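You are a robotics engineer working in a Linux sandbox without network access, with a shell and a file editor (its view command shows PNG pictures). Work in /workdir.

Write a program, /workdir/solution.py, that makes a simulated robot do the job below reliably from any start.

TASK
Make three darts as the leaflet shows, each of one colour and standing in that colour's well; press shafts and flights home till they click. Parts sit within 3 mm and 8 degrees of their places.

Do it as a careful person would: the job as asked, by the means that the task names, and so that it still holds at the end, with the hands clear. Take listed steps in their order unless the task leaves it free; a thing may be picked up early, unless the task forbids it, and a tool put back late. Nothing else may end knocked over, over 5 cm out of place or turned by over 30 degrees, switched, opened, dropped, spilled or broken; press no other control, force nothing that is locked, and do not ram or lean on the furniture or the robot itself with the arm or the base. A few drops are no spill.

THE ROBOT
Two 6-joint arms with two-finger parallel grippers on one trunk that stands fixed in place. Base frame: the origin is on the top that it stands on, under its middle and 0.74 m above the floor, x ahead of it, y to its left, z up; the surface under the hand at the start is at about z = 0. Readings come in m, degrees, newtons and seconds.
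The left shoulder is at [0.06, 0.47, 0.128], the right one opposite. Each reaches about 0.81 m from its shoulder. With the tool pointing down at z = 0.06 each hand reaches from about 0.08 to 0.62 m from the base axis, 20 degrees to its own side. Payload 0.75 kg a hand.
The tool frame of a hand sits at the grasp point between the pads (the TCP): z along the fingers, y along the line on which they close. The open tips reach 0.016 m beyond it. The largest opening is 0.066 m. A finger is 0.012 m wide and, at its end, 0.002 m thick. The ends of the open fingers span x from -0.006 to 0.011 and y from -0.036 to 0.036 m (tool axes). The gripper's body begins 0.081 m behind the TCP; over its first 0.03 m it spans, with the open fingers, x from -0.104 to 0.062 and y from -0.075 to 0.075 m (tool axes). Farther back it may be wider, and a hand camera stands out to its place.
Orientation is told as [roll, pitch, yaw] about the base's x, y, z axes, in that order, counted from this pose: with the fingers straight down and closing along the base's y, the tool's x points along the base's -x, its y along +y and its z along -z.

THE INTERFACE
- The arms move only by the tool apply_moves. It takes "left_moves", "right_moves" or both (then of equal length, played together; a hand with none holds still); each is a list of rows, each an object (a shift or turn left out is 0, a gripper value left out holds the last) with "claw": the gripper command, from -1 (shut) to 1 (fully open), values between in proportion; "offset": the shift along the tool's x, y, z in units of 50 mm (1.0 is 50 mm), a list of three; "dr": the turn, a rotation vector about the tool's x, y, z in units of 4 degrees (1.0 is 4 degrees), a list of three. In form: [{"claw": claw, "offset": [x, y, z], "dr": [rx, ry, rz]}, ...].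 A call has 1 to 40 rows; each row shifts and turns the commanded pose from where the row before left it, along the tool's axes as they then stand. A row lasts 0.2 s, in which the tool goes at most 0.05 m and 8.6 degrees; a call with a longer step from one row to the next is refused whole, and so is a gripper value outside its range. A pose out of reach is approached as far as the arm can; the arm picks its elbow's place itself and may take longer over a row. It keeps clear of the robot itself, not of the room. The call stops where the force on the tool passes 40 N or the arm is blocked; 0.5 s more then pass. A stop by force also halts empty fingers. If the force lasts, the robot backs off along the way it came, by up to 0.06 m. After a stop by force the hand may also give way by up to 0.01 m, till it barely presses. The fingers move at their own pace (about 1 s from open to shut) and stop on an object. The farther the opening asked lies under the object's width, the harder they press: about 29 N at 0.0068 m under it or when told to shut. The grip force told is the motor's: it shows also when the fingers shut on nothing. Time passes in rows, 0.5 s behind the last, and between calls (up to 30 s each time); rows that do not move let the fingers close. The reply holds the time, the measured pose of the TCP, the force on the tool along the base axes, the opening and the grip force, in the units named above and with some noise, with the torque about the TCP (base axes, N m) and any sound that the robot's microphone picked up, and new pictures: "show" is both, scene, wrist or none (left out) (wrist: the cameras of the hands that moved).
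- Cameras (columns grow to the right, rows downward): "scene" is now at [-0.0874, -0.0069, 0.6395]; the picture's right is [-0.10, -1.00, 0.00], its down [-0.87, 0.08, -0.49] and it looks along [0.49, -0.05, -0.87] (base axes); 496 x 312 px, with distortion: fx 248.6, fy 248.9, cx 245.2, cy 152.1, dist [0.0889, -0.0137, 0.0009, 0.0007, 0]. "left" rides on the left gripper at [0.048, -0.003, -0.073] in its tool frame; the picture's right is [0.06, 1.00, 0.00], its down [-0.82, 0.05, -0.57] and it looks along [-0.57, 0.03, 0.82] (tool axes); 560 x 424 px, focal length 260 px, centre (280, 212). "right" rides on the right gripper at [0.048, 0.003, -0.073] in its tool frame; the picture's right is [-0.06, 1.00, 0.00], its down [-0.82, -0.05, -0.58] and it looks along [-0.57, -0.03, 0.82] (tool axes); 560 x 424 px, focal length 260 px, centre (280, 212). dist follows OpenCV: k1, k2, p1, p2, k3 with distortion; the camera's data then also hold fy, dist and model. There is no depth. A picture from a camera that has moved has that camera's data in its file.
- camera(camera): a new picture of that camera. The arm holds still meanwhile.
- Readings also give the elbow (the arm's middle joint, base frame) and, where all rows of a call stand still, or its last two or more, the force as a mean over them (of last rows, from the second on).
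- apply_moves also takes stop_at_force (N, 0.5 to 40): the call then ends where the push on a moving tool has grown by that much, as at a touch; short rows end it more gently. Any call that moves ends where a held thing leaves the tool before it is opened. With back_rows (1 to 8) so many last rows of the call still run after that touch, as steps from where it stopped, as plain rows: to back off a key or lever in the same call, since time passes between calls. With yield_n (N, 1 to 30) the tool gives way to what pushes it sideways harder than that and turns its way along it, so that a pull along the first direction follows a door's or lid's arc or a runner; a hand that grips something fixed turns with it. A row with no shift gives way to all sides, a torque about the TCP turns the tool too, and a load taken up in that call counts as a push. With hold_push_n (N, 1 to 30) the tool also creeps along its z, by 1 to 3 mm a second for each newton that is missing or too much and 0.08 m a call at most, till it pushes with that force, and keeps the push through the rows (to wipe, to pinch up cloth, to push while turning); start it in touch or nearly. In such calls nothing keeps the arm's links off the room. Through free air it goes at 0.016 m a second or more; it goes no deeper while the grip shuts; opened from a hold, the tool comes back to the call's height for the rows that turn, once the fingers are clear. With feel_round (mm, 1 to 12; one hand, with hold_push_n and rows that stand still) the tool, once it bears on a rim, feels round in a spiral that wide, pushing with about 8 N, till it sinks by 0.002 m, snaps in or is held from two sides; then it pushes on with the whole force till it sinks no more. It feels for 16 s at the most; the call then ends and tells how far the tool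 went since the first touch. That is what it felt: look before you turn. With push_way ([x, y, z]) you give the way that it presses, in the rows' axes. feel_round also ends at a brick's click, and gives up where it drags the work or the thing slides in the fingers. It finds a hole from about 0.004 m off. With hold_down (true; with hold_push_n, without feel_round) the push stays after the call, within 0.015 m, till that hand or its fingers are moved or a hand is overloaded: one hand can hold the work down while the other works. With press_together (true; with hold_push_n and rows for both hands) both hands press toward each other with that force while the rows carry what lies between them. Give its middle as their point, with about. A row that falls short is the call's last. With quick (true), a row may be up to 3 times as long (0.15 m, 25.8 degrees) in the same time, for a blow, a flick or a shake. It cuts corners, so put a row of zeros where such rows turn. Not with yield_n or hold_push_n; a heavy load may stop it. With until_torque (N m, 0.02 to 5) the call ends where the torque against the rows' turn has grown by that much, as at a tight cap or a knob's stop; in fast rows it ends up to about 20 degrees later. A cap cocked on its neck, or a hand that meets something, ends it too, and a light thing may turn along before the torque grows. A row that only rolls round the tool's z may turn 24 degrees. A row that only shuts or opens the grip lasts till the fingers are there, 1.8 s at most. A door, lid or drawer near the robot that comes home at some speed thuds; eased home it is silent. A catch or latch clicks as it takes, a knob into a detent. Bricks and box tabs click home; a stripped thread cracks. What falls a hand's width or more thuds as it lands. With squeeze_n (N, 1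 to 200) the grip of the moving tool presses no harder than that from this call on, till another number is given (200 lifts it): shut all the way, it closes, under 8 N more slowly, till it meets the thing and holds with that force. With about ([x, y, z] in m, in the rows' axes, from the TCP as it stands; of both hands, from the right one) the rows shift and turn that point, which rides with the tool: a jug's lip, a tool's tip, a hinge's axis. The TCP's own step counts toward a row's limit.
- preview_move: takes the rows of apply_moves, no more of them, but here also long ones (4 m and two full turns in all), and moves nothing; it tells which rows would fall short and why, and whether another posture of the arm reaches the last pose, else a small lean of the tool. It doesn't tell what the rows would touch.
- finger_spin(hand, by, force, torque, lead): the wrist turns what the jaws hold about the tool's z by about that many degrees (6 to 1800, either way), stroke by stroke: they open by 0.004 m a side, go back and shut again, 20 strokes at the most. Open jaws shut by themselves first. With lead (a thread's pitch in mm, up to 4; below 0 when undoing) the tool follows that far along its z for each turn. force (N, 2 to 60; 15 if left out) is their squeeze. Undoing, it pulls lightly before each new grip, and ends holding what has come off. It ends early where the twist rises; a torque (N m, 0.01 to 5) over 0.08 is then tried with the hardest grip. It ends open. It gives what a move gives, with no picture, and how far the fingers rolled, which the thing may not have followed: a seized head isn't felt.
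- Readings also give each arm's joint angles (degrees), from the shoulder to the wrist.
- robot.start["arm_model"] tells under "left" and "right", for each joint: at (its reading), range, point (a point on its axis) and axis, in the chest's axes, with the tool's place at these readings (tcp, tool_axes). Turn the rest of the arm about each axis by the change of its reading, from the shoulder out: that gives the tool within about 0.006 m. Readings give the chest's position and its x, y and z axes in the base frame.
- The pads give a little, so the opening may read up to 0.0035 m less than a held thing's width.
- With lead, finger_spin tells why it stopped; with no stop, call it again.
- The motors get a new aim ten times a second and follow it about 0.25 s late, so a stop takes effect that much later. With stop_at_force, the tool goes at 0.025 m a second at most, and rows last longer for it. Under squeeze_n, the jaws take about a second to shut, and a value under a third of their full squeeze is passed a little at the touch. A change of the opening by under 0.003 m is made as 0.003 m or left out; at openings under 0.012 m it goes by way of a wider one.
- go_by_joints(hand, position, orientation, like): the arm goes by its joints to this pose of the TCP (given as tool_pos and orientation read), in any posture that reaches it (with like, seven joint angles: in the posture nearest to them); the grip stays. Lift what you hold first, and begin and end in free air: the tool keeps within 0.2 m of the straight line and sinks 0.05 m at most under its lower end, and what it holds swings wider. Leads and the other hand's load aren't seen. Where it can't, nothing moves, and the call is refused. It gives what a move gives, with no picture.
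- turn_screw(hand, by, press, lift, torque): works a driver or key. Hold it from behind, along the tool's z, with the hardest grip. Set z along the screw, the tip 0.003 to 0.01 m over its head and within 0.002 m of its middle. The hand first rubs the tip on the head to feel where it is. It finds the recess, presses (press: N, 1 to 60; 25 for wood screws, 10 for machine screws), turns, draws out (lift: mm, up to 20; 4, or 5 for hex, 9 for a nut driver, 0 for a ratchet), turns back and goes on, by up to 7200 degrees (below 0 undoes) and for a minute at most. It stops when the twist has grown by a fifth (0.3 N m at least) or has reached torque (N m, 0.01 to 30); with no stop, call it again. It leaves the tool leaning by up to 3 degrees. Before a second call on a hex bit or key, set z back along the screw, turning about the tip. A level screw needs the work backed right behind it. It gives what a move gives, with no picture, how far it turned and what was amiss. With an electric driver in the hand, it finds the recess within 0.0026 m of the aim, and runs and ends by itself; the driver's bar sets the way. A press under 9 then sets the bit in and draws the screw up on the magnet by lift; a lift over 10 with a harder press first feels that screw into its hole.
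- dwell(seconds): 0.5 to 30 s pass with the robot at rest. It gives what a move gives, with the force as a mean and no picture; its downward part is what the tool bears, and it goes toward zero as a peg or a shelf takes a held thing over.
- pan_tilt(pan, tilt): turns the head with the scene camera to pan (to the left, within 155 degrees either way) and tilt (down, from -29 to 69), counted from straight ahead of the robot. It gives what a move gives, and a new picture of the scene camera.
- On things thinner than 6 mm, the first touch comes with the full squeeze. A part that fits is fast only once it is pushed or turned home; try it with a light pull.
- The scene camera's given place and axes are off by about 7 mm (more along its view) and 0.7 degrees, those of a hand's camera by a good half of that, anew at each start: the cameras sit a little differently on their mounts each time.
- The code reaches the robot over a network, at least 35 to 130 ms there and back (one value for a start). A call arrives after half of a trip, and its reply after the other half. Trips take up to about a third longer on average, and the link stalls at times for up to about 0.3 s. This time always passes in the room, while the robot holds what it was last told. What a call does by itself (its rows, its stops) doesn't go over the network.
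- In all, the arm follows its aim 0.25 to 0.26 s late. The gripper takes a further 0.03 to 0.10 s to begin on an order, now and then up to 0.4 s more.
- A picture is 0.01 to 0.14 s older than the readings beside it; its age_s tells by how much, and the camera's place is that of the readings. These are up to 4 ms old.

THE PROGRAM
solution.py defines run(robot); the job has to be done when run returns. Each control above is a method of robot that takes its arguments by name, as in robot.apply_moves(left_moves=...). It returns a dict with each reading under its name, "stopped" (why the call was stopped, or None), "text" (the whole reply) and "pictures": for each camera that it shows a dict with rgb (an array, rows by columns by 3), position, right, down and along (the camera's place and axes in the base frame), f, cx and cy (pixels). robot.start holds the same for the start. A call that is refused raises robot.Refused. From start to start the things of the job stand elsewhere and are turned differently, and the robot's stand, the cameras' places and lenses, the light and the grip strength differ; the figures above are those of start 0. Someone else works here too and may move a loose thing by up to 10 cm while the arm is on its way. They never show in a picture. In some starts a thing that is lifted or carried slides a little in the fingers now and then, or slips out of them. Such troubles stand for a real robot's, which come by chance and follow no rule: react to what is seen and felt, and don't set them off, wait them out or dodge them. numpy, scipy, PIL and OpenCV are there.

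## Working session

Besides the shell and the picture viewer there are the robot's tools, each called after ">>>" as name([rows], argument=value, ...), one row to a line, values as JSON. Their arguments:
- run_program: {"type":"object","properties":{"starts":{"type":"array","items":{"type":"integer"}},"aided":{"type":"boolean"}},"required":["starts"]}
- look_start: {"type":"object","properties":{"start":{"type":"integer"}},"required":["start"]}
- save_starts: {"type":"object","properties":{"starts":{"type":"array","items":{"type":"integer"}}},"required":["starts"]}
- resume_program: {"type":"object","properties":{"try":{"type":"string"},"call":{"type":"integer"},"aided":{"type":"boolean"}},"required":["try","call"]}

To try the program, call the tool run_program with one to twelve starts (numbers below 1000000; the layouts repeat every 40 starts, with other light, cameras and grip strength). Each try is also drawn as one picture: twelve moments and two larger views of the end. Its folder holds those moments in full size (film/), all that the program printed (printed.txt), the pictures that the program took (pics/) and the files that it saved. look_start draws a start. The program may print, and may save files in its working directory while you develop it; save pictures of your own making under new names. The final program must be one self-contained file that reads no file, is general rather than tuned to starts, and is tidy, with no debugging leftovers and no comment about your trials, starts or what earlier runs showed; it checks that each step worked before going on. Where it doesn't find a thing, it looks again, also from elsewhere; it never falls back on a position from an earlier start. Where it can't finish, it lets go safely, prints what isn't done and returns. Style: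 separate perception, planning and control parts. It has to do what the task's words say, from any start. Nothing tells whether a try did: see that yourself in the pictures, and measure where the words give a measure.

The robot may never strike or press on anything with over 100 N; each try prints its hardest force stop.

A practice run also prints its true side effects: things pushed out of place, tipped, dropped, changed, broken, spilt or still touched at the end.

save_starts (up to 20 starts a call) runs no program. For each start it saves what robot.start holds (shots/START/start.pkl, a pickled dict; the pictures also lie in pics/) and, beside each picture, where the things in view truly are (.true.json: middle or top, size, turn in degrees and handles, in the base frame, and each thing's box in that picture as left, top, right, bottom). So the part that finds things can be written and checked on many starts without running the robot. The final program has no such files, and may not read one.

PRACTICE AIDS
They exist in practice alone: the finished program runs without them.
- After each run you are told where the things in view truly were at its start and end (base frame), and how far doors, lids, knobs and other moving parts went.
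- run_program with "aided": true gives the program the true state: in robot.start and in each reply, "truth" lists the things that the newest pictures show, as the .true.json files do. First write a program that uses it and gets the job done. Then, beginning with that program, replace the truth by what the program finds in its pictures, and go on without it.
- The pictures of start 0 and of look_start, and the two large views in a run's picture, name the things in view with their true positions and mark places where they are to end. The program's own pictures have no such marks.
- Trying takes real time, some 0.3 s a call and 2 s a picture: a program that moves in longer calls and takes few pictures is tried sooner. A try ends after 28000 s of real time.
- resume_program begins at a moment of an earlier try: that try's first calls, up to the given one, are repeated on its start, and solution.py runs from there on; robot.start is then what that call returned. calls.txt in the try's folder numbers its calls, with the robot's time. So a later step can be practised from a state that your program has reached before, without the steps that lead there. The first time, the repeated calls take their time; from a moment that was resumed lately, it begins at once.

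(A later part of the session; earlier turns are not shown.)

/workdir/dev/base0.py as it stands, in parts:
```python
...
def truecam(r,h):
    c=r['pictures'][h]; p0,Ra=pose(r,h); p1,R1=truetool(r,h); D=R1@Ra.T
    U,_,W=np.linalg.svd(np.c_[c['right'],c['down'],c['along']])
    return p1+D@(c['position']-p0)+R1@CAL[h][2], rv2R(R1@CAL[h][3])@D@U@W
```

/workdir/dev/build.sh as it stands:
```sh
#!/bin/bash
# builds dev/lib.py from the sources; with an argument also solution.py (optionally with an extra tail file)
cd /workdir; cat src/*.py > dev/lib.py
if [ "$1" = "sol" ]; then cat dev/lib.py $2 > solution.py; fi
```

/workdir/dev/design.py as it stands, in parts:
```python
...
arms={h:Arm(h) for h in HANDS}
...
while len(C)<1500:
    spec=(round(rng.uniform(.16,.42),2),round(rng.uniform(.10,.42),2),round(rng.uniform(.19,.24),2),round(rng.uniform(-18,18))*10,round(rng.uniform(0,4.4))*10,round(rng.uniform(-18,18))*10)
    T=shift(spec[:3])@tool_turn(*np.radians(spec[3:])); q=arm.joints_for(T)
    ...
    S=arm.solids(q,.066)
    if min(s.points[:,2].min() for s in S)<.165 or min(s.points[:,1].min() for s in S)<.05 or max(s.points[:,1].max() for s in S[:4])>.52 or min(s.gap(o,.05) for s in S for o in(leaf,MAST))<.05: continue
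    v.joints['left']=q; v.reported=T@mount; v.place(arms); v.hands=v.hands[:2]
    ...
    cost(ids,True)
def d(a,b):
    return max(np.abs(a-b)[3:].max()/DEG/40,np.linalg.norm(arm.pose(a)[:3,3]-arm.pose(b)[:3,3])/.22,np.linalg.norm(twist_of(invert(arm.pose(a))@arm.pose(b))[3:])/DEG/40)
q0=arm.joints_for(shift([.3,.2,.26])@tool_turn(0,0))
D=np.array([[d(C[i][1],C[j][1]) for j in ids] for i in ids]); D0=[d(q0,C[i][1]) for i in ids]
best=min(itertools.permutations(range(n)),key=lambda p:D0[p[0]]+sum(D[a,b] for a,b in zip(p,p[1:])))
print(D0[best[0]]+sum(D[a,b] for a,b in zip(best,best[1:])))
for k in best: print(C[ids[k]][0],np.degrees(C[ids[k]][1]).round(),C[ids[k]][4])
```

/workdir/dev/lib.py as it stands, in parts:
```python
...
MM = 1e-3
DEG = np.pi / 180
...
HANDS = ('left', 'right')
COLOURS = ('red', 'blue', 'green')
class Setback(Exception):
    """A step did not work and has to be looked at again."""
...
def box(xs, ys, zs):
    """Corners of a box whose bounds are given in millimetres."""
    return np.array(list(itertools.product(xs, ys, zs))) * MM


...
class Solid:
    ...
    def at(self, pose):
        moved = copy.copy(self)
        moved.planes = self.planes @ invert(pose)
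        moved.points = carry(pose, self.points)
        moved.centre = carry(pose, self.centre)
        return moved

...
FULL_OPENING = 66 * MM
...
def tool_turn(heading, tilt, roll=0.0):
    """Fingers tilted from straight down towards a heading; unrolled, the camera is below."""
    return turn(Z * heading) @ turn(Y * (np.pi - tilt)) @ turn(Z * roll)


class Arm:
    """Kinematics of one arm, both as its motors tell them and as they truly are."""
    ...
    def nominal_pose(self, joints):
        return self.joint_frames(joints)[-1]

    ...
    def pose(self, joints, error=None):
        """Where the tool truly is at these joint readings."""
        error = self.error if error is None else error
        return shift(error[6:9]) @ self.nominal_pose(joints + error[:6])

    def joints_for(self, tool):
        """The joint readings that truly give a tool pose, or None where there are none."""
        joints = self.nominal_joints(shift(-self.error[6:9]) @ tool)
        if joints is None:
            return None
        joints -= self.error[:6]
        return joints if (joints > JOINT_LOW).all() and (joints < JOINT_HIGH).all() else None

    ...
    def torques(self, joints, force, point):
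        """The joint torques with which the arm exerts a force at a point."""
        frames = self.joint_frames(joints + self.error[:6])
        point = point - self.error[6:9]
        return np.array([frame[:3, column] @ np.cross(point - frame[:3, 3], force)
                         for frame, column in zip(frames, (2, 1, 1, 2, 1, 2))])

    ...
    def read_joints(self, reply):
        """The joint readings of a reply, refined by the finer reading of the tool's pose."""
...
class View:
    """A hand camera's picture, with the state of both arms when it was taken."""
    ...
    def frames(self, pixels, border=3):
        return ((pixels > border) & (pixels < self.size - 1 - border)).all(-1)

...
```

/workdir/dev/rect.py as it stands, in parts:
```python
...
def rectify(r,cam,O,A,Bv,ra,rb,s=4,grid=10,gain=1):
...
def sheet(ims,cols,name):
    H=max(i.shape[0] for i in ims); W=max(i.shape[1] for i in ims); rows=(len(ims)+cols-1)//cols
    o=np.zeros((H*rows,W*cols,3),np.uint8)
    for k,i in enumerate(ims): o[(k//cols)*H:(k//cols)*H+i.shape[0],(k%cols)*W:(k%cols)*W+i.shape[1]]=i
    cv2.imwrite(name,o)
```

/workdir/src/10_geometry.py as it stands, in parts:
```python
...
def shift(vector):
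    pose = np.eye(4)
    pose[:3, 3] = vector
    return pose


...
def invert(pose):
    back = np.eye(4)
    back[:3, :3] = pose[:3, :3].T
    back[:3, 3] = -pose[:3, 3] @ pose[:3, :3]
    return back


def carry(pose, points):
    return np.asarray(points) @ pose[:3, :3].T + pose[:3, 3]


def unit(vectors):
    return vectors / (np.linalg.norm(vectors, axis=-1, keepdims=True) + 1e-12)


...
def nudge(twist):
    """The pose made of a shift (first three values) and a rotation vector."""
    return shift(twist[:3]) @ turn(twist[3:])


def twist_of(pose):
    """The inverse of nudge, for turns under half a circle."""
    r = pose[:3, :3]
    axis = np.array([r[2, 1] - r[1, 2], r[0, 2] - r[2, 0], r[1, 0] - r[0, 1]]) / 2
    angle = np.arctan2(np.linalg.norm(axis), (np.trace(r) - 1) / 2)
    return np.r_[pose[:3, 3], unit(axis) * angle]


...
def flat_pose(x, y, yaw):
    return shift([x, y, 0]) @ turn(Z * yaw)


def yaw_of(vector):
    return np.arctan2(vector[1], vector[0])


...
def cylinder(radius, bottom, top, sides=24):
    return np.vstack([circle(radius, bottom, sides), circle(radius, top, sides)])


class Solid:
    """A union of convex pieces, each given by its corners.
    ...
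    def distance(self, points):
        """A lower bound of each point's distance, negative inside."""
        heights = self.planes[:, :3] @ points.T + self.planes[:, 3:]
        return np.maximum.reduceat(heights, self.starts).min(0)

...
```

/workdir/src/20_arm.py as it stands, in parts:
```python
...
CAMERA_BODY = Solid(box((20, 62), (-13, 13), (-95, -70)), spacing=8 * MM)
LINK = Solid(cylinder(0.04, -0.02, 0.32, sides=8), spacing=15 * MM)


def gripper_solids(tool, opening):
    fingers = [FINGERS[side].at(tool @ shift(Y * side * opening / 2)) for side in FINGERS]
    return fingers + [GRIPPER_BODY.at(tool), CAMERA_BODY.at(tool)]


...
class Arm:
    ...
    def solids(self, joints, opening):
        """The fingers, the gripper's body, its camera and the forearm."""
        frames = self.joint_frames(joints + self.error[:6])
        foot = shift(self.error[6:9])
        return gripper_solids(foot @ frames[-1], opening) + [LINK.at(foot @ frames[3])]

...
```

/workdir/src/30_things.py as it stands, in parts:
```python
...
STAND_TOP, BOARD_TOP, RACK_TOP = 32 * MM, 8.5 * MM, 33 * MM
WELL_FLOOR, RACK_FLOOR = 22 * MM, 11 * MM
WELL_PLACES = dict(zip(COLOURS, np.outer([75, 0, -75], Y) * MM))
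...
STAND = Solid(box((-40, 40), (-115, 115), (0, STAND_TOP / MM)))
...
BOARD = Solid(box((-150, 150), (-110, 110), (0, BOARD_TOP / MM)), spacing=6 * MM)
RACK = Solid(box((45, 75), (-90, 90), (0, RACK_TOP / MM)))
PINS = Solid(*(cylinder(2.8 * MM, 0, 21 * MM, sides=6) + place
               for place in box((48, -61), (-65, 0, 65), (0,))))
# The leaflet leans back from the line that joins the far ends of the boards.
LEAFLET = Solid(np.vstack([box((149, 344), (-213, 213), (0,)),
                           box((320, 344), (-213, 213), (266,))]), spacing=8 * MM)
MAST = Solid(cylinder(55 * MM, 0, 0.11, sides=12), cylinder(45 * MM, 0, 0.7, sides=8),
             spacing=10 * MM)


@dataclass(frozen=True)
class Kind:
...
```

```bash
cd /workdir; cat >> src/30_things.py <<'E'
@dataclass(eq=False)
class Part:
    """A part and what is known of it."""
    kind: Kind
    colour: str
    pose: np.ndarray = None     # None while it is not known where it is
    dart: str = None            # the dart it has become part of
    views: list = field(default_factory=list)       # pictures of it as it is now

    def __str__(self):
        return f'{self.colour} {self.kind.name}'

    def solid(self):
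        return self.kind.solid.at(self.pose)

    def point(self, share):
        """A point on the axis: 0 is the lower end and 1 the upper."""
        return carry(self.pose, Z * share * self.kind.length)


class Scene:
    """Where the furniture and the parts are."""

    def __init__(self, stand, boards):
        self.stand = stand
        self.boards = boards        # poses of the shafts' board and the flights' board
        self.parts = [Part(kind, 'brass' if kind is COLLAR else colour)
                      for kind in (NOSE, SHAFT, COLLAR, FLIGHT) for colour in COLOURS]
        left, right = (board[:3, 3] for board in boards)
        self.leaflet = LEAFLET.at(flat_pose(*(left + right)[:2] / 2, yaw_of(left - right) - 90 * DEG))
        self.fixtures = [RACK.at(boards[0]), PINS.at(boards[1]), self.leaflet]

    def well(self, colour):
        """The pose of a nose that stands in a well."""
        return self.stand @ shift(WELL_PLACES[colour] + Z * WELL_FLOOR)

    def tops(self):
        """The flat things that parts may rest on."""
        return [STAND.at(self.stand), TABLE] + [BOARD.at(board) for board in self.boards]

    def others(self, part=None):
        return [other for other in self.parts if other is not part and other.pose is not None]

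    def things(self, part=None):
        """Everything that stands on the tops, save one part."""
        return self.fixtures + [other.solid() for other in self.others(part)]

    def floor(self, point):
        """The height of the top that lies under a point."""
        for solid, height in zip(self.tops(), (STAND_TOP, -1, BOARD_TOP, BOARD_TOP)):
            if height > 0 and solid.distance(np.array([[point[0], point[1], MM]]))[0] < 0:
                return height
        return 0.0

    def fitted(self, dart, kind):
        return next((part for part in self.parts if part.dart == dart and part.kind is kind), None)


E
python - <<'E'
s=open('/workdir/src/30_things.py').read()
s=s.replace('''MAST = Solid(cylinder(55 * MM, 0, 0.11, sides=12), cylinder(45 * MM, 0, 0.7, sides=8),
             spacing=10 * MM)
''','''TABLE = Solid(box((-500, 900), (-900, 900), (-100, 0)), spacing=9)
# The head's mast, the feet of the arms, and the walls that the hands keep away from.
SURROUNDINGS = [Solid(cylinder(0.055, 0, 0.11, sides=12), cylinder(0.045, 0, 0.7, sides=8),
                      spacing=15 * MM),
                *(Solid(cylinder(0.06, 0, 0.17, sides=12) + Arm(hand).shoulder * (1, 1, 0),
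                        spacing=15 * MM) for hand in HANDS),
                Solid(box((650, 900), (-900, 900), (0, 900)), box((0, 900), (630, 900), (0, 900)),
                      spacing=9)]
''')
open('/workdir/src/30_things.py','w').write(s)
E
cat > src/60_routes.py <<'E'
# =============================================================================
# Planning: ways through free space
# =============================================================================

ROUTE_MARGIN = 22 * MM


def least_gap(solids, obstacles, enough):
    for solid, obstacle in itertools.product(solids, obstacles):
        enough = solid.gap(obstacle, enough)
        if enough < 0:
            break
    return enough


def stride(arm, start, end):
    """Roughly how far the fastest point of the hand goes between two postures."""
    change = np.abs(end - start)
    move = twist_of(invert(arm.pose(start)) @ arm.pose(end))
    return max(np.linalg.norm(move[:3]), 0.3 * np.linalg.norm(move[3:]),
               0.4 * change[:3].max(), 0.25 * change[3:].max())


def straight(arm, start, end, step):
    """Joint angles along a straight line between two tool poses, or None if it leaves the reach."""
    move = twist_of(invert(start) @ end)
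    count = int(max(np.linalg.norm(move[:3]), 0.2 * np.linalg.norm(move[3:])) / step) + 1
    path = [arm.joints_for(start @ nudge(move * (i + 1) / count)) for i in range(count)]
    return None if any(joints is None for joints in path) else path


def strain(joints):
    """How awkward a posture is: stretched, near the wrist's dead point or near a joint's limit."""
    degrees = joints / DEG
    excess = ((55 - degrees[2]) / 25, (degrees[2] - 145) / 20, (35 - degrees[4]) / 15,
              (degrees[4] - 105) / 14, (abs(degrees[5]) - 130) / 35, (abs(degrees[3]) - 20) / 70)
    return sum(max(0.0, share) ** 2 for share in excess)


def home_joints(arm, outward=0.0):
    """A raised, folded posture over the arm's own side of the table."""
    return np.array([(outward - 25) * arm.side, -38, 122, 0, 85, 0]) * DEG


def plan_route(arm, start, end, opening, obstacles, load=None):
    """Postures that lead from start to end clear of the obstacles, or None.

    `load` is a solid in the tool's frame. Next to its ends the route need not be
    clearer than the ends themselves are.
    """
    def room(joints):
        solids = arm.solids(joints, opening) + ([load.at(arm.pose(joints))] if load else [])
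        return least_gap(solids, obstacles, ROUTE_MARGIN)

    ends = [(joints, min(room(joints), ROUTE_MARGIN) * 0.8 - 2 * MM) for joints in (start, end)]
    checked = {}

    def clear(a, b):
        key = (a.tobytes(), b.tobytes())
        if key not in checked:
            between = np.linspace(a, b, int(stride(arm, a, b) / (18 * MM)) + 2)
            checked[key] = all(
                room(joints) >= min(ROUTE_MARGIN, *(gap + 0.12 * stride(arm, joints, near)
                                                    for near, gap in ends))
                for joints in itertools.chain(between[2::4], between[::4], between[1::2]))
        return checked[key]

    def escapes(joints):
        tool = arm.pose(joints)
        inward = unit((arm.shoulder - tool[:3, 3]) * (1, 1, 0))
        moves = [Z * 0.04, Z * 0.09, Z * 0.16, inward * 0.06 + Z * 0.05, inward * 0.08 + Z * 0.12,
                 -tool[:3, 2] * 0.06, -tool[:3, 2] * 0.12, -X * 0.06 + Z * 0.03]
        found = [arm.joints_for(shift(move) @ tool) for move in moves]
        return [[]] + [[posture] for posture in found if posture is not None]

    if clear(start, end):
        return [end]
    middle = (start + end) / 2
    overhead = [np.r_[middle[0], np.array(lift) * DEG, 0, middle[4:]] for lift in ((-35, 115), (-30, 85))]
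    middles = [[], [home_joints(arm)]] + [[posture] for posture in overhead]
    routes = [[start] + a + b + c + [end]
              for a, b, c in itertools.product(escapes(start), middles, escapes(end))]
    routes.sort(key=lambda route: sum(stride(arm, a, b) + 0.04 for a, b in zip(route, route[1:])))
    for route in routes:
        legs = sorted(zip(route, route[1:]), key=lambda leg: np.abs(leg[1] - leg[0]).sum())
        if all(clear(a, b) for a, b in legs):
            return route[1:]
    return None


E
cat > src/70_rig.py <<'E'
# =============================================================================
# Control: moving soft joints accurately
# =============================================================================

PLAY = np.array([0.22, 0.55, 0.32, 0.18, 0.13, 0.13]) * DEG      # friction lag of a moving joint
STIFFNESS = np.array([41, 265, 227, 11, 37, 10.0])               # N m per radian


class Rig:
    """The link to the robot.

    A joint trails its command by a steady sag, and by its friction against the
    way it last went. Both are added to the commands, and the sag is learnt anew
    from each free move.
    """

    def __init__(self, robot):
        self.robot = robot
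        self.arms = {hand: Arm(hand) for hand in HANDS}
        self._note(robot.start)
        self.command = dict(self.joints)
        self.sag = {hand: np.zeros(6) for hand in HANDS}
        self.way = {hand: np.zeros(6) for hand in HANDS}
        self.asked = {hand: self.opening(hand) for hand in HANDS}

    def _note(self, reply):
        self.reply = reply
        self.joints = {hand: arm.read_joints(reply) for hand, arm in self.arms.items()}

    def tool(self, hand):
        return self.arms[hand].pose(self.joints[hand])

    def opening(self, hand):
        return self.reply[hand + '_opening']

    def solids(self, hand):
        return self.arms[hand].solids(self.joints[hand], self.opening(hand))

    def look(self, hand):
        self._note(self.robot.camera(camera=hand))
        return View(self.reply, hand, self.arms)

    def _rows(self, hand, commands, start):
        """Rows of apply_moves through commanded postures, and the posture after each row."""
        arm, rows, reached = self.arms[hand], [], []
        for end in commands:
            for count in itertools.count(1):
                postures = np.linspace(start, end, count + 1)
                poses = [arm.nominal_pose(joints) for joints in postures]
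                moves = np.array([twist_of(invert(a) @ b) for a, b in zip(poses, poses[1:])])
                if (np.linalg.norm(moves.reshape(-1, 2, 3), axis=2) < (0.042, 8 * DEG)).all():
                    break
            rows += [{'offset': (move[:3] / 0.05).tolist(), 'dr': (move[3:] / (4 * DEG)).tolist()}
                     for move in moves]
            reached += list(postures[1:])
            start = end
        return rows, reached

    def reaches(self, hand, path):
        """Whether the robot itself finds a path from its present posture in reach."""
        rows, _ = self._rows(hand, path, self.command[hand])
        while len(rows) > 40:
            first, second = (nudge(np.r_[np.array(row['offset']) * 0.05, np.array(row['dr']) * 4 * DEG])
                             for row in rows[:2])
            move = twist_of(first @ second)
            rows[:2] = [{'offset': (move[:3] / 0.05).tolist(), 'dr': (move[3:] / (4 * DEG)).tolist()}]
        return 'short' not in self.robot.preview_move(**{hand + '_moves': rows})['text']

    def _send(self, hand, commands):
        """Plays commanded postures and returns the text of the replies."""
        rows, reached = self._rows(hand, commands, self.command[hand])
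        rows[0]['claw'] = float(np.clip(2 * self.asked[hand] / FULL_OPENING - 1, -1, 1))
        text = ''
        for first in range(0, len(rows), 40):
            self._note(self.robot.apply_moves(**{hand + '_moves': rows[first:first + 40]}))
            self.command[hand] = reached[:first + 40][-1]
            text += self.reply['text']
            if self.reply['stopped']:
                self.command[hand] = self.joints[hand]
                raise Setback(f'the {hand} arm was stopped: {self.reply["stopped"]}')
        return text

    def follow(self, hand, path, opening=None, torques=None, free=True):
        """Moves through postures, one row each at least, and returns the replies' text.

        `torques` holds, for each posture, what the joints are to exert there.
        A move that is not `free` touches something and tells nothing of the sag.
        """
        if opening is not None:
            self.asked[hand] = opening
        way, here, commands = self.way[hand], self.joints[hand], []
        driven = np.zeros(6, bool)
        for i, joints in enumerate(path):
            moving = np.abs(joints - here) > 0.06 * DEG
            way[moving] = np.sign(joints - here)[moving]
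            here, driven = np.where(moving, joints, here), driven | moving
            give = 0 if torques is None else torques[i] / STIFFNESS
            commands.append(joints + self.sag[hand] + PLAY * way + give)
        text = self._send(hand, commands)
        if free:
            lag = self.command[hand] - self.joints[hand] - PLAY * way
            self.sag[hand][driven] = np.clip(lag, -3 * DEG, 3 * DEG)[driven]
        return text

    def grip(self, hand, opening):
        """Sets the fingers, the arm staying as it is, and returns the opening reached."""
        self.asked[hand] = opening
        self._send(hand, [self.command[hand]])
        return self.opening(hand)


E
dev/build.sh
cat > tmp/exp_survey.py <<'E'
SURVEY=((0.2, 0.13, 0.22, 170, 10, 140),(0.17, 0.34, 0.22, 130, 20, 110),(0.19, 0.21, 0.22, -160, 40, -120),(0.29, 0.41, 0.24, 110, 10, -170),(0.41, 0.41, 0.22, 100, 30, -170),(0.28, 0.3, 0.24, 70, 40, -170),(0.22, 0.34, 0.22, 0, 40, 100),(0.24, 0.28, 0.23, -60, 40, 20),(0.4, 0.19, 0.21, -140, 40, -30))
def run(robot):
    import pickle
    rig=Rig(robot); log=[]
    for hand in HANDS:
        arm=rig.arms[hand]
        rig.follow(hand,[home_joints(arm)]*2)
    for hand in HANDS:
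        arm=rig.arms[hand]
        for x,y,z,hd,t,r in SURVEY:
            q=arm.joints_for(shift([x,y*arm.side,z])@tool_turn(hd*arm.side*DEG,t*DEG,r*arm.side*DEG))
            if not rig.reaches(hand,[q]): print('not in reach',hand,x,y); continue
            rig.follow(hand,[q,q]); q1=rig.joints[hand]
            v=rig.look(hand); log.append(dict(rig.reply,hand=hand,want=q,q1=q1,cmd=rig.command[hand],way=rig.way[hand].copy()))
        rig.follow(hand,[home_joints(arm)]*2)
    print(rig.reply['clock'])
    pickle.dump(log,open('log.pkl','wb'))
E
dev/build.sh sol tmp/exp_survey.py; python - <<'E'
import pickle,numpy as np
A=np.array([np.r_[r['left_tool_pos'],r['right_tool_pos'],r['left_orientation'],r['right_orientation']] for r in (pickle.load(open('/workdir/shots/%d/start.pkl'%s,'rb')) for s in range(40))])
print(A.min(0),A.max(0))
E
```

```text
[ 0.2846  0.0206  0.2204  0.2737 -0.3121  0.2204  0.4     0.4    -0.4
 -0.8     0.4     0.1   ] [ 0.4066  0.2949  0.2833  0.368  -0.059   0.3392  0.9     0.7    -0.1
 -0.4     0.8     0.4   ]
```

>>> run_program(starts=[0], aided=true)

```text
start 0: the program crashed; ended at 3 s after 1 calls; force stops 0; side effects: none; picture: runs/011_start0/film.png
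truly, at the start (base frame, m): dart stand middle [0.261, -0.023, 0.016], turned -106.0 degrees; red dart nose middle [0.374, 0.088, 0.014], turned -58.0 degrees; brass collar middle [0.368, -0.278, 0.015], turned -52.0 degrees; blue dart nose middle [0.422, 0.338, 0.023], turned -147.0 degrees; brass collar middle [0.471, -0.266, 0.007], turned 90.0 degrees; green dart nose middle [0.326, 0.34, 0.023], turned 80.0 degrees; brass collar middle [0.283, -0.386, 0.015], turned -54.0 degrees; red dart shaft middle [0.358, 0.17, 0.071], turned -88.0 degrees; red dart flight middle [0.212, -0.213, 0.023], turned -39.0 degrees; blue dart shaft middle [0.354, 0.3, 0.071], turned -88.0 degrees; blue dart flight middle [0.405, -0.164, 0.014], turned -176.0 degrees; green dart shaft middle [0.356, 0.235, 0.071], turned -88.0 degrees; green dart flight middle [0.402, -0.45, 0.014], turned 93.0 degrees; shaft board middle [0.296, 0.233, 0.017], turned -88.0 degrees; dart leaflet middle [0.55, -0.026, 0.133], turned -88.0 degrees; flight board middle [0.311, -0.298, 0.011], turned -88.0 degrees
truly, at the end (base frame, m): dart stand middle [0.261, -0.023, 0.016], turned -106.0 degrees; red dart nose middle [0.374, 0.088, 0.014], turned -58.0 degrees; brass collar middle [0.368, -0.278, 0.015], turned -52.0 degrees; blue dart nose middle [0.422, 0.338, 0.023], turned -147.0 degrees; brass collar middle [0.471, -0.266, 0.007], turned 90.0 degrees; green dart nose middle [0.326, 0.34, 0.023], turned 80.0 degrees; brass collar middle [0.283, -0.386, 0.015], turned -54.0 degrees; red dart shaft middle [0.358, 0.17, 0.071], turned -88.0 degrees; red dart flight middle [0.212, -0.213, 0.023], turned -39.0 degrees; blue dart shaft middle [0.354, 0.3, 0.071], turned -88.0 degrees;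 blue dart flight middle [0.405, -0.164, 0.014], turned -176.0 degrees; green dart shaft middle [0.356, 0.235, 0.071], turned -88.0 degrees; green dart flight middle [0.402, -0.45, 0.014], turned 93.0 degrees; shaft board middle [0.296, 0.233, 0.017], turned -88.0 degrees; flight board middle [0.311, -0.298, 0.011], turned -88.0 degrees; dart leaflet middle [0.55, -0.026, 0.133], turned -88.0 degrees
Traceback (most recent call last):
  File "solution.py", line 795, in run
    rig.follow(hand,[home_joints(arm)]*2)
    ~~~~~~~~~~^^^^^^^^^^^^^^^^^^^^^^^^^^^
  File "solution.py", line 776, in follow
    text = self._send(hand, commands)
  File "solution.py", line 757, in _send
    raise Setback(f'the {hand} arm was stopped: {self.reply["stopped"]}')
<run_path>.Setback: the left arm was stopped: stopped in row 10 (left hand): the arm was blocked (upper arm on something outside); the commanded pose is now the measured one
```

```bash
cd /workdir; ls runs/011_start0 runs/011_start0/film; cat runs/011_start0/calls.txt | cut -c1-600
```

```text
runs/011_start0:
calls.txt
film
film.png
pics
printed.txt
solution.py

runs/011_start0/film:
00_0s.png
01_0s.png
02_0s.png
03_0s.png
04_0s.png
05_0s.png
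06_3s.png
07_3s.png
08_3s.png
09_3s.png
10_3s.png
11_3s.png
1 2.5 s apply_moves
```

View /workdir/runs/011_start0/film.png

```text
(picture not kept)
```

```bash
cd /workdir; cat > tmp/show.py <<'E'
import sys; sys.path.insert(0,'/workdir/dev')
from rect import *
log=pickle.load(open('runs/006_start1/log.pkl','rb'))
L2_={r['tag']:r for r in pickle.load(open('runs/010_start1/log.pkl','rb'))}
X,Y,Z=np.eye(3)
def best(P,h,n=2):
    sc=[]
    for r in log:
        if r['h']!=h: continue
        p,R=truecam(r,h); d=(P-p)@R; uv=d[:,:2]/d[:,2:]*259.6
        vis=(d[:,2]>0)&(abs(uv[:,0])<275)&(abs(uv[:,1])<208)&((uv[:,1]<-40)|(abs(uv[:,0])<100))
        sc.append((vis.mean()-.5*np.linalg.norm(P.mean(0)-p),r))
    sc.sort(key=lambda s:-s[0]); return [s[1] for s in sc[:n]]
ims=[]
for xs in ((.4,.5,.65),(0,.1,.2,.3)):
  P=np.array([[x,y,0] for x in xs for y in(.5,.6)])
  for r in best(P,'left',2): ims.append(rectify(r,'left',np.zeros(3),-Y,-X,(-760,-160),(-760,140),.8,50)); print(truecam(r,'left')[0])
for t in('nose1','grip0'): ims.append(rectify(L2_[t],'right',np.zeros(3),-Y,-X,(-760,-160),(-760,140),.8,50))
sheet(ims,3,'tmp/a.png')
E
python tmp/show.py
```

```text
[0.2526 0.1898 0.2634]
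[0.2033 0.2048 0.2838]
[0.3268 0.1597 0.2637]
[0.282  0.3261 0.2318]
```

View /workdir/tmp/a.png

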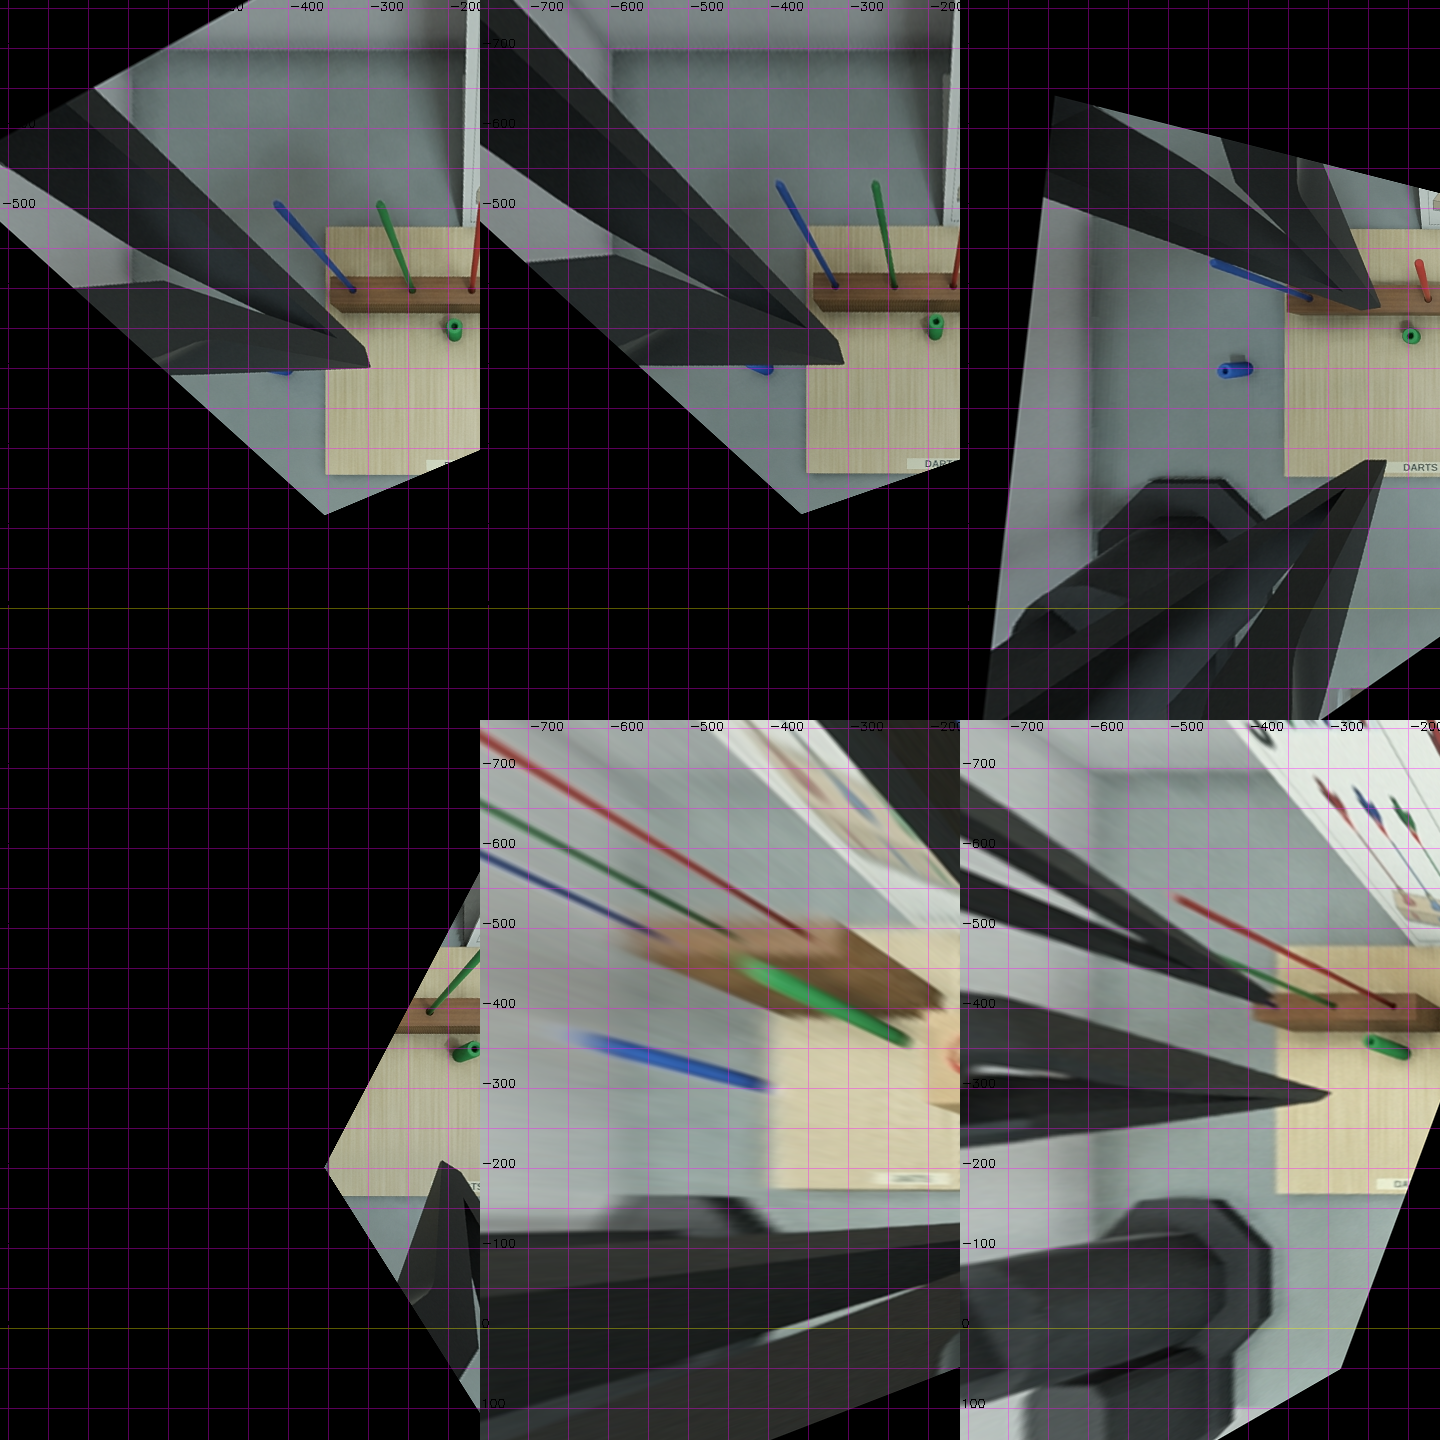

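```bash
cd /workdir; python - <<'E'
def sub(f,a,b):
    s=open(f).read(); assert s.count(a)==1,(f,a,s.count(a)); open(f,'w').write(s.replace(a,b))
sub('src/20_arm.py','''LINK = Solid(cylinder(0.04, -0.02, 0.32, sides=8), spacing=15 * MM)
''','''ELBOW_BODY = Solid(box((-22, 60), (-36, 36), (200, 322)), spacing=20 * MM)
FOREARM_BODY = Solid(cylinder(0.04, -0.02, 0.32, sides=8), spacing=20 * MM)
''')
sub('src/20_arm.py','''"""The fingers, the gripper's body, its camera and the forearm."""''','''"""The two fingers, the gripper's body, its camera, the forearm and the elbow."""''')
sub('src/20_arm.py','''        return gripper_solids(foot @ frames[-1], opening) + [LINK.at(foot @ frames[3])]''','''        return gripper_solids(foot @ frames[-1], opening) + [FOREARM_BODY.at(foot @ frames[3]),
                                                             ELBOW_BODY.at(foot @ frames[1])]''')
s=open('src/30_things.py').read()
a=s.index("# The leaflet leans back"); b=s.index("@dataclass(frozen=True)")
s=s[:a]+'''TABLE = Solid(box((-500, 900), (-900, 900), (-100, 0)), spacing=9)
# The leaflet and the room's corner, seen from midway between the two boards.
LEAFLET = Solid(np.vstack([box((149, 344), (-213, 213), (0,)),
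                           box((320, 344), (-213, 213), (266,))]), spacing=8 * MM)
WALLS = Solid(box((375, 900), (-900, 900), (0, 900)), box((-900, 900), (620, 900), (0, 900)),
              spacing=9)
# The head's mast and the feet of the arms.
TRUNK = [Solid(cylinder(0.052, 0, 0.11, sides=12), cylinder(0.04, 0, 0.7, sides=8), spacing=15 * MM),
         *(Solid(cylinder(0.105, 0, 0.02, sides=12), cylinder(0.065, 0, 0.16, sides=12),
                 spacing=15 * MM).at(shift(Arm(hand).shoulder * (1, 1, 0))) for hand in HANDS)]


'''+s[b:]
s=s.replace('''        self.leaflet = LEAFLET.at(flat_pose(*(left + right)[:2] / 2, yaw_of(left - right) - 90 * DEG))
        self.fixtures = [RACK.at(boards[0]), PINS.at(boards[1]), self.leaflet]
''','''        middle = flat_pose(*(left + right)[:2] / 2, yaw_of(left - right) - 90 * DEG)
        self.leaflet = LEAFLET.at(middle)
        self.fixtures = [RACK.at(boards[0]), PINS.at(boards[1]), self.leaflet, WALLS.at(middle), *TRUNK]
''')
open('src/30_things.py','w').write(s)
sub('src/60_routes.py','''def home_joints(arm, outward=0.0):
    """A raised, folded posture over the arm's own side of the table."""
    return np.array([(outward - 25) * arm.side, -38, 122, 0, 85, 0]) * DEG''','''def home_joints(arm):
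    """A raised posture over the arm's own side of the table."""
    return np.array([-22 * arm.side, -14, 98, 0, 92, 0]) * DEG''')
sub('src/60_routes.py','((-35, 115), (-30, 85))','((-4, 88), (-4, 65))')
sub('dev/design.py',"max(s.points[:,1].max() for s in S[:4])>.52 or min(s.gap(o,.05) for s in S for o in(leaf,MAST))<.05","max(s.points[:,1].max() for s in S[:4])>.50 or S[5].points[:,1].max()>.532 or min(s.gap(o,.05) for s in S for o in(leaf,TRUNK[0]))<.05")
sub('dev/design.py',"q0=arm.joints_for(shift([.3,.2,.26])@tool_turn(0,0))","q0=home_joints(arm)")
sub('dev/design.py',"def d(a,b):\n","""def d(a,b):
    for q in np.linspace(a,b,9):
        S=arm.solids(q,.066)
        if min(s.points[:,2].min() for s in S)<.16 or max(s.points[:,1].max() for s in S)>.54 or min(s.points[:,1].min() for s in S)<.02 or min(s.gap(o,.05) for s in S for o in(leaf,TRUNK[0]))<.04: return 99
""")
sub('dev/design.py',"key=lambda p:D0[p[0]]+","key=lambda p:D0[p[0]]+D0[p[-1]]+")
sub('dev/design.py',"print(D0[best[0]]+","print(D0[best[0]]+D0[best[-1]]+")
sub('dev/design.py',"rng.uniform(0,4.4)","rng.uniform(0,5.4)")
E
dev/build.sh; export OMP_NUM_THREADS=1; (python dev/design.py 1 > tmp/d1.txt 2>&1; python dev/design.py 3 >> tmp/d1.txt ) & python dev/design.py 2|tail -11; python dev/design.py 4|tail -11; wait; grep -v '^err' tmp/d1.txt; grep '^err' tmp/d1.txt | sed -n '4p;8p'
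```

```text
err mm 0.3288135863991996 miss 0.028629036108265997 min cover [1.384 1.546 1.919 2.94 ] rings 4.444444444444444
209.32869705776216
(0.18, 0.23, 0.24, 30, 50, -130) [-92.  -7. 109.  42. 105. 109.] 0.0
(0.41, 0.33, 0.21, 70, 50, -120) [-44.  12.  92.  45.  98. 124.] 0.0
(0.34, 0.38, 0.2, 100, 40, -160) [-36.   4. 100.  28. 106.  65.] 0.0
(0.4, 0.4, 0.21, -10, 20, 100) [-12. -15. 112.   1.  63.  98.] 1.0
(0.39, 0.37, 0.23, 120, 0, -120) [-17.  -3.  93.   0.  90. 103.] 1.0
(0.31, 0.24, 0.19, -110, 50, -20) [-16.  -4. 117. -51.  79.  90.] 1.0
(0.24, 0.18, 0.23, -150, 50, -130) [-34.   5.  97. -45. 101. -14.] 0.7777777777777778
(0.27, 0.31, 0.24, -120, 50, -130) [ -5. -12. 115. -45. 100. -14.] 0.5555555555555556
(0.24, 0.13, 0.24, -170, 10, 160) [-57.   7.  79.  -9.  97. -88.] 0.1111111111111111
err mm 0.3451070693233138 miss 0.031095837573896775 min cover [0.967 1.566 1.953 2.645] rings 4.444444444444445
209.59593683408656
(0.31, 0.21, 0.24, 40, 50, -140) [-70.   5.  95.  47.  98. 109.] 0.0
(0.38, 0.36, 0.22, 60, 50, -120) [-45.  -1. 107.  48.  91. 129.] 0.0
(0.38, 0.39, 0.23, 100, 10, -140) [-19.  -3.  93.   9.  94. 101.] 0.5555555555555556
(0.37, 0.14, 0.21, -140, 40, 10) [-31.  24.  68. -38. 100. 116.] 0.8888888888888888
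(0.3, 0.22, 0.21, -110, 40, -10) [-24.  -7. 111. -41.  77.  85.] 1.0
(0.18, 0.38, 0.21, -150, 40, -100) [ -6. -23. 125. -24. 110.  42.] 1.0
(0.38, 0.26, 0.21, -140, 50, -160) [-14.  19.  81. -41. 109. -38.] 1.0
(0.24, 0.32, 0.2, 140, 30, 110) [-40.  -4. 105.   0. 109. -70.] 0.0
(0.2, 0.19, 0.24, 20, 40, 10) [-87.  -6. 104.  38.  95. -98.] 0.0
207.52040777037348
(0.38, 0.38, 0.21, 80, 50, -130) [-39.   6. 100.  43. 101. 109.] 0.0
(0.24, 0.25, 0.19, 60, 40, -160) [-71.   1. 106.  30. 101.  68.] 0.0
(0.42, 0.34, 0.21, 60, 50, 160) [-43.   7.  98.  48.  90.  50.] 0.0
(0.36, 0.34, 0.23, 90, 40, -170) [-41.   7.  89.  31. 109.  63.] 0.0
(0.31, 0.14, 0.22, -140, 20, 20) [-43.  11.  80. -20.  92. 116.] 0.8888888888888888
(0.35, 0.38, 0.24, -130, 10, -20) [-11.  -8.  97.  -9.  95.  98.] 1.0
(0.36, 0.4, 0.21, -170, 10, -80) [-11.  -3.  98.  -4.  95.  79.] 1.0
(0.23, 0.27, 0.23, -140, 50, -110) [-19.  -9. 113. -43. 102.  11.] 1.0
(0.28, 0.16, 0.22, -120, 40, -130) [-35.  -1. 102. -41.  79. -37.] 0.6666666666666666
210.0004871151953
(0.32, 0.3, 0.22, 50, 50, -120) [-61.  -3. 109.  46.  95. 125.] 0.0
(0.31, 0.23, 0.23, 50, 50, -120) [-67.   7.  95.  44. 102. 123.] 0.0
(0.41, 0.37, 0.22, 70, 40, 160) [-36.   4.  95.  38.  93.  52.] 0.0
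(0.39, 0.41, 0.2, 160, 10, -90) [-11.   2.  93.   2.  94.  99.] 1.0
(0.39, 0.37, 0.2, -130, 30, -30) [ -3.   8.  91. -24. 100.  96.] 1.0
(0.28, 0.3, 0.19, -110, 50, -20) [ -6. -12. 124. -48.  86.  96.] 1.0
(0.35, 0.22, 0.24, 100, 10, -180) [-44.  10.  75.   6. 103.  37.] 0.3333333333333333
(0.26, 0.14, 0.2, -90, 20, -10) [-53.  -5. 104. -13.  66.  31.] 1.0
(0.34, 0.13, 0.23, -130, 50, 130) [ -30.   16.   81.  -49.   92. -128.] 0.3333333333333333
err mm 0.3643351236388565 miss 0.065650746146486 min cover [0.805 1.326 1.707 2.632] rings 4.555555555555555
err mm 0.3330249150086669 miss 0.05239918890062429 min cover [0.894 1.255 1.902 2.712] rings 4.666666666666667
```

```bash
cd /workdir; sed -i 's/np.array(\[-22 \* arm.side, -14, 98, 0, 92, 0\])/np.array([-22 * arm.side, -10, 94, 0, 92, 0])/' src/60_routes.py
python - <<'E'
s=open('/workdir/tmp/exp_survey.py').read()
s='SURVEY=((0.24, 0.13, 0.24, -170, 10, 160),(0.27, 0.31, 0.24, -120, 50, -130),(0.24, 0.18, 0.23, -150, 50, -130),(0.31, 0.24, 0.19, -110, 50, -20),(0.39, 0.37, 0.23, 120, 0, -120),(0.4, 0.4, 0.21, -10, 20, 100),(0.34, 0.38, 0.2, 100, 40, -160),(0.41, 0.33, 0.21, 70, 50, -120),(0.18, 0.23, 0.24, 30, 50, -130))\n'+s.split('\n',1)[1]
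open('/workdir/tmp/exp_survey.py','w').write(s)
E
dev/build.sh sol tmp/exp_survey.py; cat > tmp/t.py <<'E'
import sys; sys.path.insert(0,'/workdir')
from solution import *
import pickle
arm=Arm('left'); Q=[home_joints(arm)]+[arm.joints_for(shift(s[:3])@tool_turn(*np.radians(s[3:]))) for s in SURVEY]+[home_joints(arm)]
leaf=LEAFLET.at(flat_pose(.29,0,0))
def chk(a,b):
    R=[]
    for q in np.linspace(a,b,15):
        S=arm.solids(q,.066); R.append((min(s.points[:,2].min() for s in S),-max(s.points[:,1].max() for s in S),min(s.points[:,1].min() for s in S),least_gap(S,[leaf],.2),least_gap(S,TRUNK[:1],.2)))
    return np.min(R,0)
for a,b in zip(Q,Q[1:]): print(chk(a,b).round(3),round(stride(arm,a,b),2))
R=[]
for s in range(40):
    r=pickle.load(open('/workdir/shots/%d/start.pkl'%s,'rb')); R.append(chk(arm.read_joints(r),Q[0]))
print(np.min(R,0))
E
python tmp/t.py
```

```text
[ 0.221 -0.532  0.057  0.127  0.177] 0.38
[ 0.207 -0.524  0.057  0.129  0.177] 0.36
[ 0.197 -0.52   0.133  0.117  0.2  ] 0.2
[ 0.165 -0.517  0.133  0.098  0.2  ] 0.46
[ 0.165 -0.517  0.214  0.131  0.2  ] 0.3
[ 0.183 -0.527  0.249  0.133  0.2  ] 0.13
[ 0.165 -0.528  0.195  0.122  0.2  ] 0.26
[ 0.174 -0.504  0.142  0.104  0.2  ] 0.34
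[ 0.174 -0.531  0.08   0.104  0.052] 0.34
[ 0.206 -0.547  0.103  0.129  0.052] 0.94
[ 0.20349243 -0.53244078 -0.05602094  0.06751609  0.17461177]
```

```bash
cd /workdir; python - <<'E'
s=open('/workdir/tmp/exp_survey.py').read()
s=s.replace("""    for hand in HANDS:
        arm=rig.arms[hand]
        rig.follow(hand,[home_joints(arm)]*2)
""","""    rig.follow('right',[home_joints(rig.arms['right'])])
""").replace("        rig.follow(hand,[home_joints(arm)]*2)\n","")
open('/workdir/tmp/exp_survey.py','w').write(s)
E
dev/build.sh sol tmp/exp_survey.py
```

```text
(no output)
```

>>> run_program(starts=[0,2], aided=true)

```text
start 0: the program crashed; ended at 4 s after 4 calls; force stops 0; side effects: none; picture: runs/012_start0/film.png
truly, at the start (base frame, m): dart stand middle [0.261, -0.023, 0.016], turned -106.0 degrees; red dart nose middle [0.374, 0.088, 0.014], turned -58.0 degrees; brass collar middle [0.368, -0.278, 0.015], turned -52.0 degrees; blue dart nose middle [0.422, 0.338, 0.023], turned -147.0 degrees; brass collar middle [0.471, -0.266, 0.007], turned 90.0 degrees; green dart nose middle [0.326, 0.34, 0.023], turned 80.0 degrees; brass collar middle [0.283, -0.386, 0.015], turned -54.0 degrees; red dart shaft middle [0.358, 0.17, 0.071], turned -88.0 degrees; red dart flight middle [0.212, -0.213, 0.023], turned -39.0 degrees; blue dart shaft middle [0.354, 0.3, 0.071], turned -88.0 degrees; blue dart flight middle [0.405, -0.164, 0.014], turned -176.0 degrees; green dart shaft middle [0.356, 0.235, 0.071], turned -88.0 degrees; green dart flight middle [0.402, -0.45, 0.014], turned 93.0 degrees; shaft board middle [0.296, 0.233, 0.017], turned -88.0 degrees; dart leaflet middle [0.55, -0.026, 0.133], turned -88.0 degrees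; flight board middle [0.311, -0.298, 0.011], turned -88.0 degrees
truly, at the end (base frame, m): dart stand middle [0.261, -0.023, 0.016], turned -106.0 degrees; red dart nose middle [0.374, 0.088, 0.014], turned -58.0 degrees; brass collar middle [0.368, -0.278, 0.015], turned -52.0 degrees; blue dart nose middle [0.422, 0.338, 0.023], turned -147.0 degrees; brass collar middle [0.471, -0.266, 0.007], turned 90.0 degrees; green dart nose middle [0.326, 0.34, 0.023], turned 80.0 degrees; brass collar middle [0.283, -0.386, 0.015], turned -54.0 degrees; red dart shaft middle [0.358, 0.17, 0.071], turned -88.0 degrees; red dart flight middle [0.212, -0.213, 0.023], turned -39.0 degrees; blue dart shaft middle [0.354, 0.3, 0.071], turned -88.0 degrees; blue dart flight middle [0.405, -0.164, 0.014], turned -176.0 degrees; green dart shaft middle [0.356, 0.235, 0.071], turned -88.0 degrees; green dart flight middle [0.402, -0.45, 0.014], turned 93.0 degrees; shaft board middle [0.296, 0.233, 0.017], turned -88.0 degrees; flight board middle [0.311, -0.298, 0.011], turned -88.0 degrees; dart leaflet middle [0.55, -0.026, 0.133], turned -88.0 degrees
Traceback (most recent call last):
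  File "solution.py", line 802, in run
    v=rig.look(hand); log.append(dict(rig.reply,hand=hand,want=q,q1=q1,cmd=rig.command[hand],way=rig.way[hand].copy()))
  File "solution.py", line 719, in look
    self._note(self.robot.camera(camera=hand))
    ~~~~~~~~~~^^^^^^^^^^^^^^^^^^^^^^^^^^^^^^^^
  File "solution.py", line 707, in _note
    self.joints = {hand: arm.read_joints(reply) for hand, arm in self.arms.items()}
                         ~~~~~~~~~~~~~~~^^^^^^^
  File "solution.py", line 303, in read_joints
    roll, pitch, yaw = np.array(reply[self.hand + '_orientation']) * DEG
                                ~~~~~^^^^^^^^^^^^^^^^^^^^^^^^^^^^
KeyError: 'left_orientation'

start 2: the program crashed; ended at 4 s after 4 calls; force stops 0; side effects: none; picture: runs/012_start2/film.png
truly, at the start (base frame, m): dart stand middle [0.248, -0.022, 0.016], turned -83.0 degrees; red dart nose middle [0.38, 0.018, 0.014], turned -21.0 degrees; brass collar middle [0.397, -0.256, 0.015], turned 167.0 degrees; blue dart nose middle [0.489, 0.276, 0.009], turned 98.0 degrees; brass collar middle [0.372, -0.083, 0.006], turned -27.0 degrees; green dart nose middle [0.402, 0.065, 0.014], turned -74.0 degrees; brass collar middle [0.191, -0.311, 0.015], turned 138.0 degrees; red dart shaft middle [0.377, 0.182, 0.071], turned -92.0 degrees; red dart flight middle [0.245, -0.289, 0.023], turned -51.0 degrees; blue dart shaft middle [0.381, 0.311, 0.071], turned -92.0 degrees; blue dart flight middle [0.425, -0.337, 0.023], turned -17.0 degrees; green dart shaft middle [0.379, 0.246, 0.071], turned -92.0 degrees; green dart flight middle [0.252, -0.436, 0.014], turned 26.0 degrees; flight board middle [0.304, -0.283, 0.011], turned -92.0 degrees; shaft board middle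 [0.319, 0.248, 0.017], turned -92.0 degrees; dart leaflet middle [0.557, -0.025, 0.133], turned -92.0 degrees
truly, at the end (base frame, m): dart stand middle [0.248, -0.022, 0.016], turned -83.0 degrees; red dart nose middle [0.38, 0.018, 0.014], turned -21.0 degrees; brass collar middle [0.397, -0.256, 0.015], turned 167.0 degrees; blue dart nose middle [0.489, 0.276, 0.009], turned 98.0 degrees; brass collar middle [0.372, -0.083, 0.006], turned -27.0 degrees; green dart nose middle [0.402, 0.065, 0.014], turned -74.0 degrees; brass collar middle [0.191, -0.311, 0.015], turned 138.0 degrees; red dart shaft middle [0.377, 0.182, 0.071], turned -92.0 degrees; red dart flight middle [0.245, -0.289, 0.023], turned -51.0 degrees; blue dart shaft middle [0.381, 0.311, 0.071], turned -92.0 degrees; blue dart flight middle [0.425, -0.337, 0.023], turned -17.0 degrees; green dart shaft middle [0.379, 0.246, 0.071], turned -92.0 degrees; green dart flight middle [0.252, -0.436, 0.014], turned 26.0 degrees; shaft board middle [0.319, 0.248, 0.017], turned -92.0 degrees; flight board middle [0.304, -0.283, 0.011], turned -92.0 degrees; dart leaflet middle [0.557, -0.025, 0.133], turned -92.0 degrees
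Traceback (most recent call last):
  File "solution.py", line 802, in run
    v=rig.look(hand); log.append(dict(rig.reply,hand=hand,want=q,q1=q1,cmd=rig.command[hand],way=rig.way[hand].copy()))
  File "solution.py", line 719, in look
    self._note(self.robot.camera(camera=hand))
    ~~~~~~~~~~^^^^^^^^^^^^^^^^^^^^^^^^^^^^^^^^
  File "solution.py", line 707, in _note
    self.joints = {hand: arm.read_joints(reply) for hand, arm in self.arms.items()}
                         ~~~~~~~~~~~~~~~^^^^^^^
  File "solution.py", line 303, in read_joints
    roll, pitch, yaw = np.array(reply[self.hand + '_orientation']) * DEG
                                ~~~~~^^^^^^^^^^^^^^^^^^^^^^^^^^^^
KeyError: 'left_orientation'
```

```bash
cd /workdir; cat > dev/sub.py <<'E'
def sub(f,a,b):
    f='/workdir/'+f; s=open(f).read(); assert s.count(a)==1,(f,a,s.count(a)); open(f,'w').write(s.replace(a,b))
def between(f,a,b,new):
    f='/workdir/'+f; s=open(f).read(); i=s.index(a); j=s.index(b,i) if b else len(s); open(f,'w').write(s[:i]+new+s[j:])
E
PYTHONPATH=dev python - <<'E'
from sub import *
between('src/70_rig.py','    def look(self, hand):','    def _rows','''    def look(self, *hands):
        """Lets the arms come to rest and returns a view from each of these hands."""
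        self._note(self.robot.apply_moves(**{hand + '_moves': [{}] for hand in hands}, show='wrist'))
        return [View(self.reply, hand, self.arms) for hand in hands]

''')
sub('tmp/exp_survey.py','rig.follow(hand,[q,q])','rig.follow(hand,[q])')
E
dev/build.sh sol tmp/exp_survey.py
```

```text
(no output)
```

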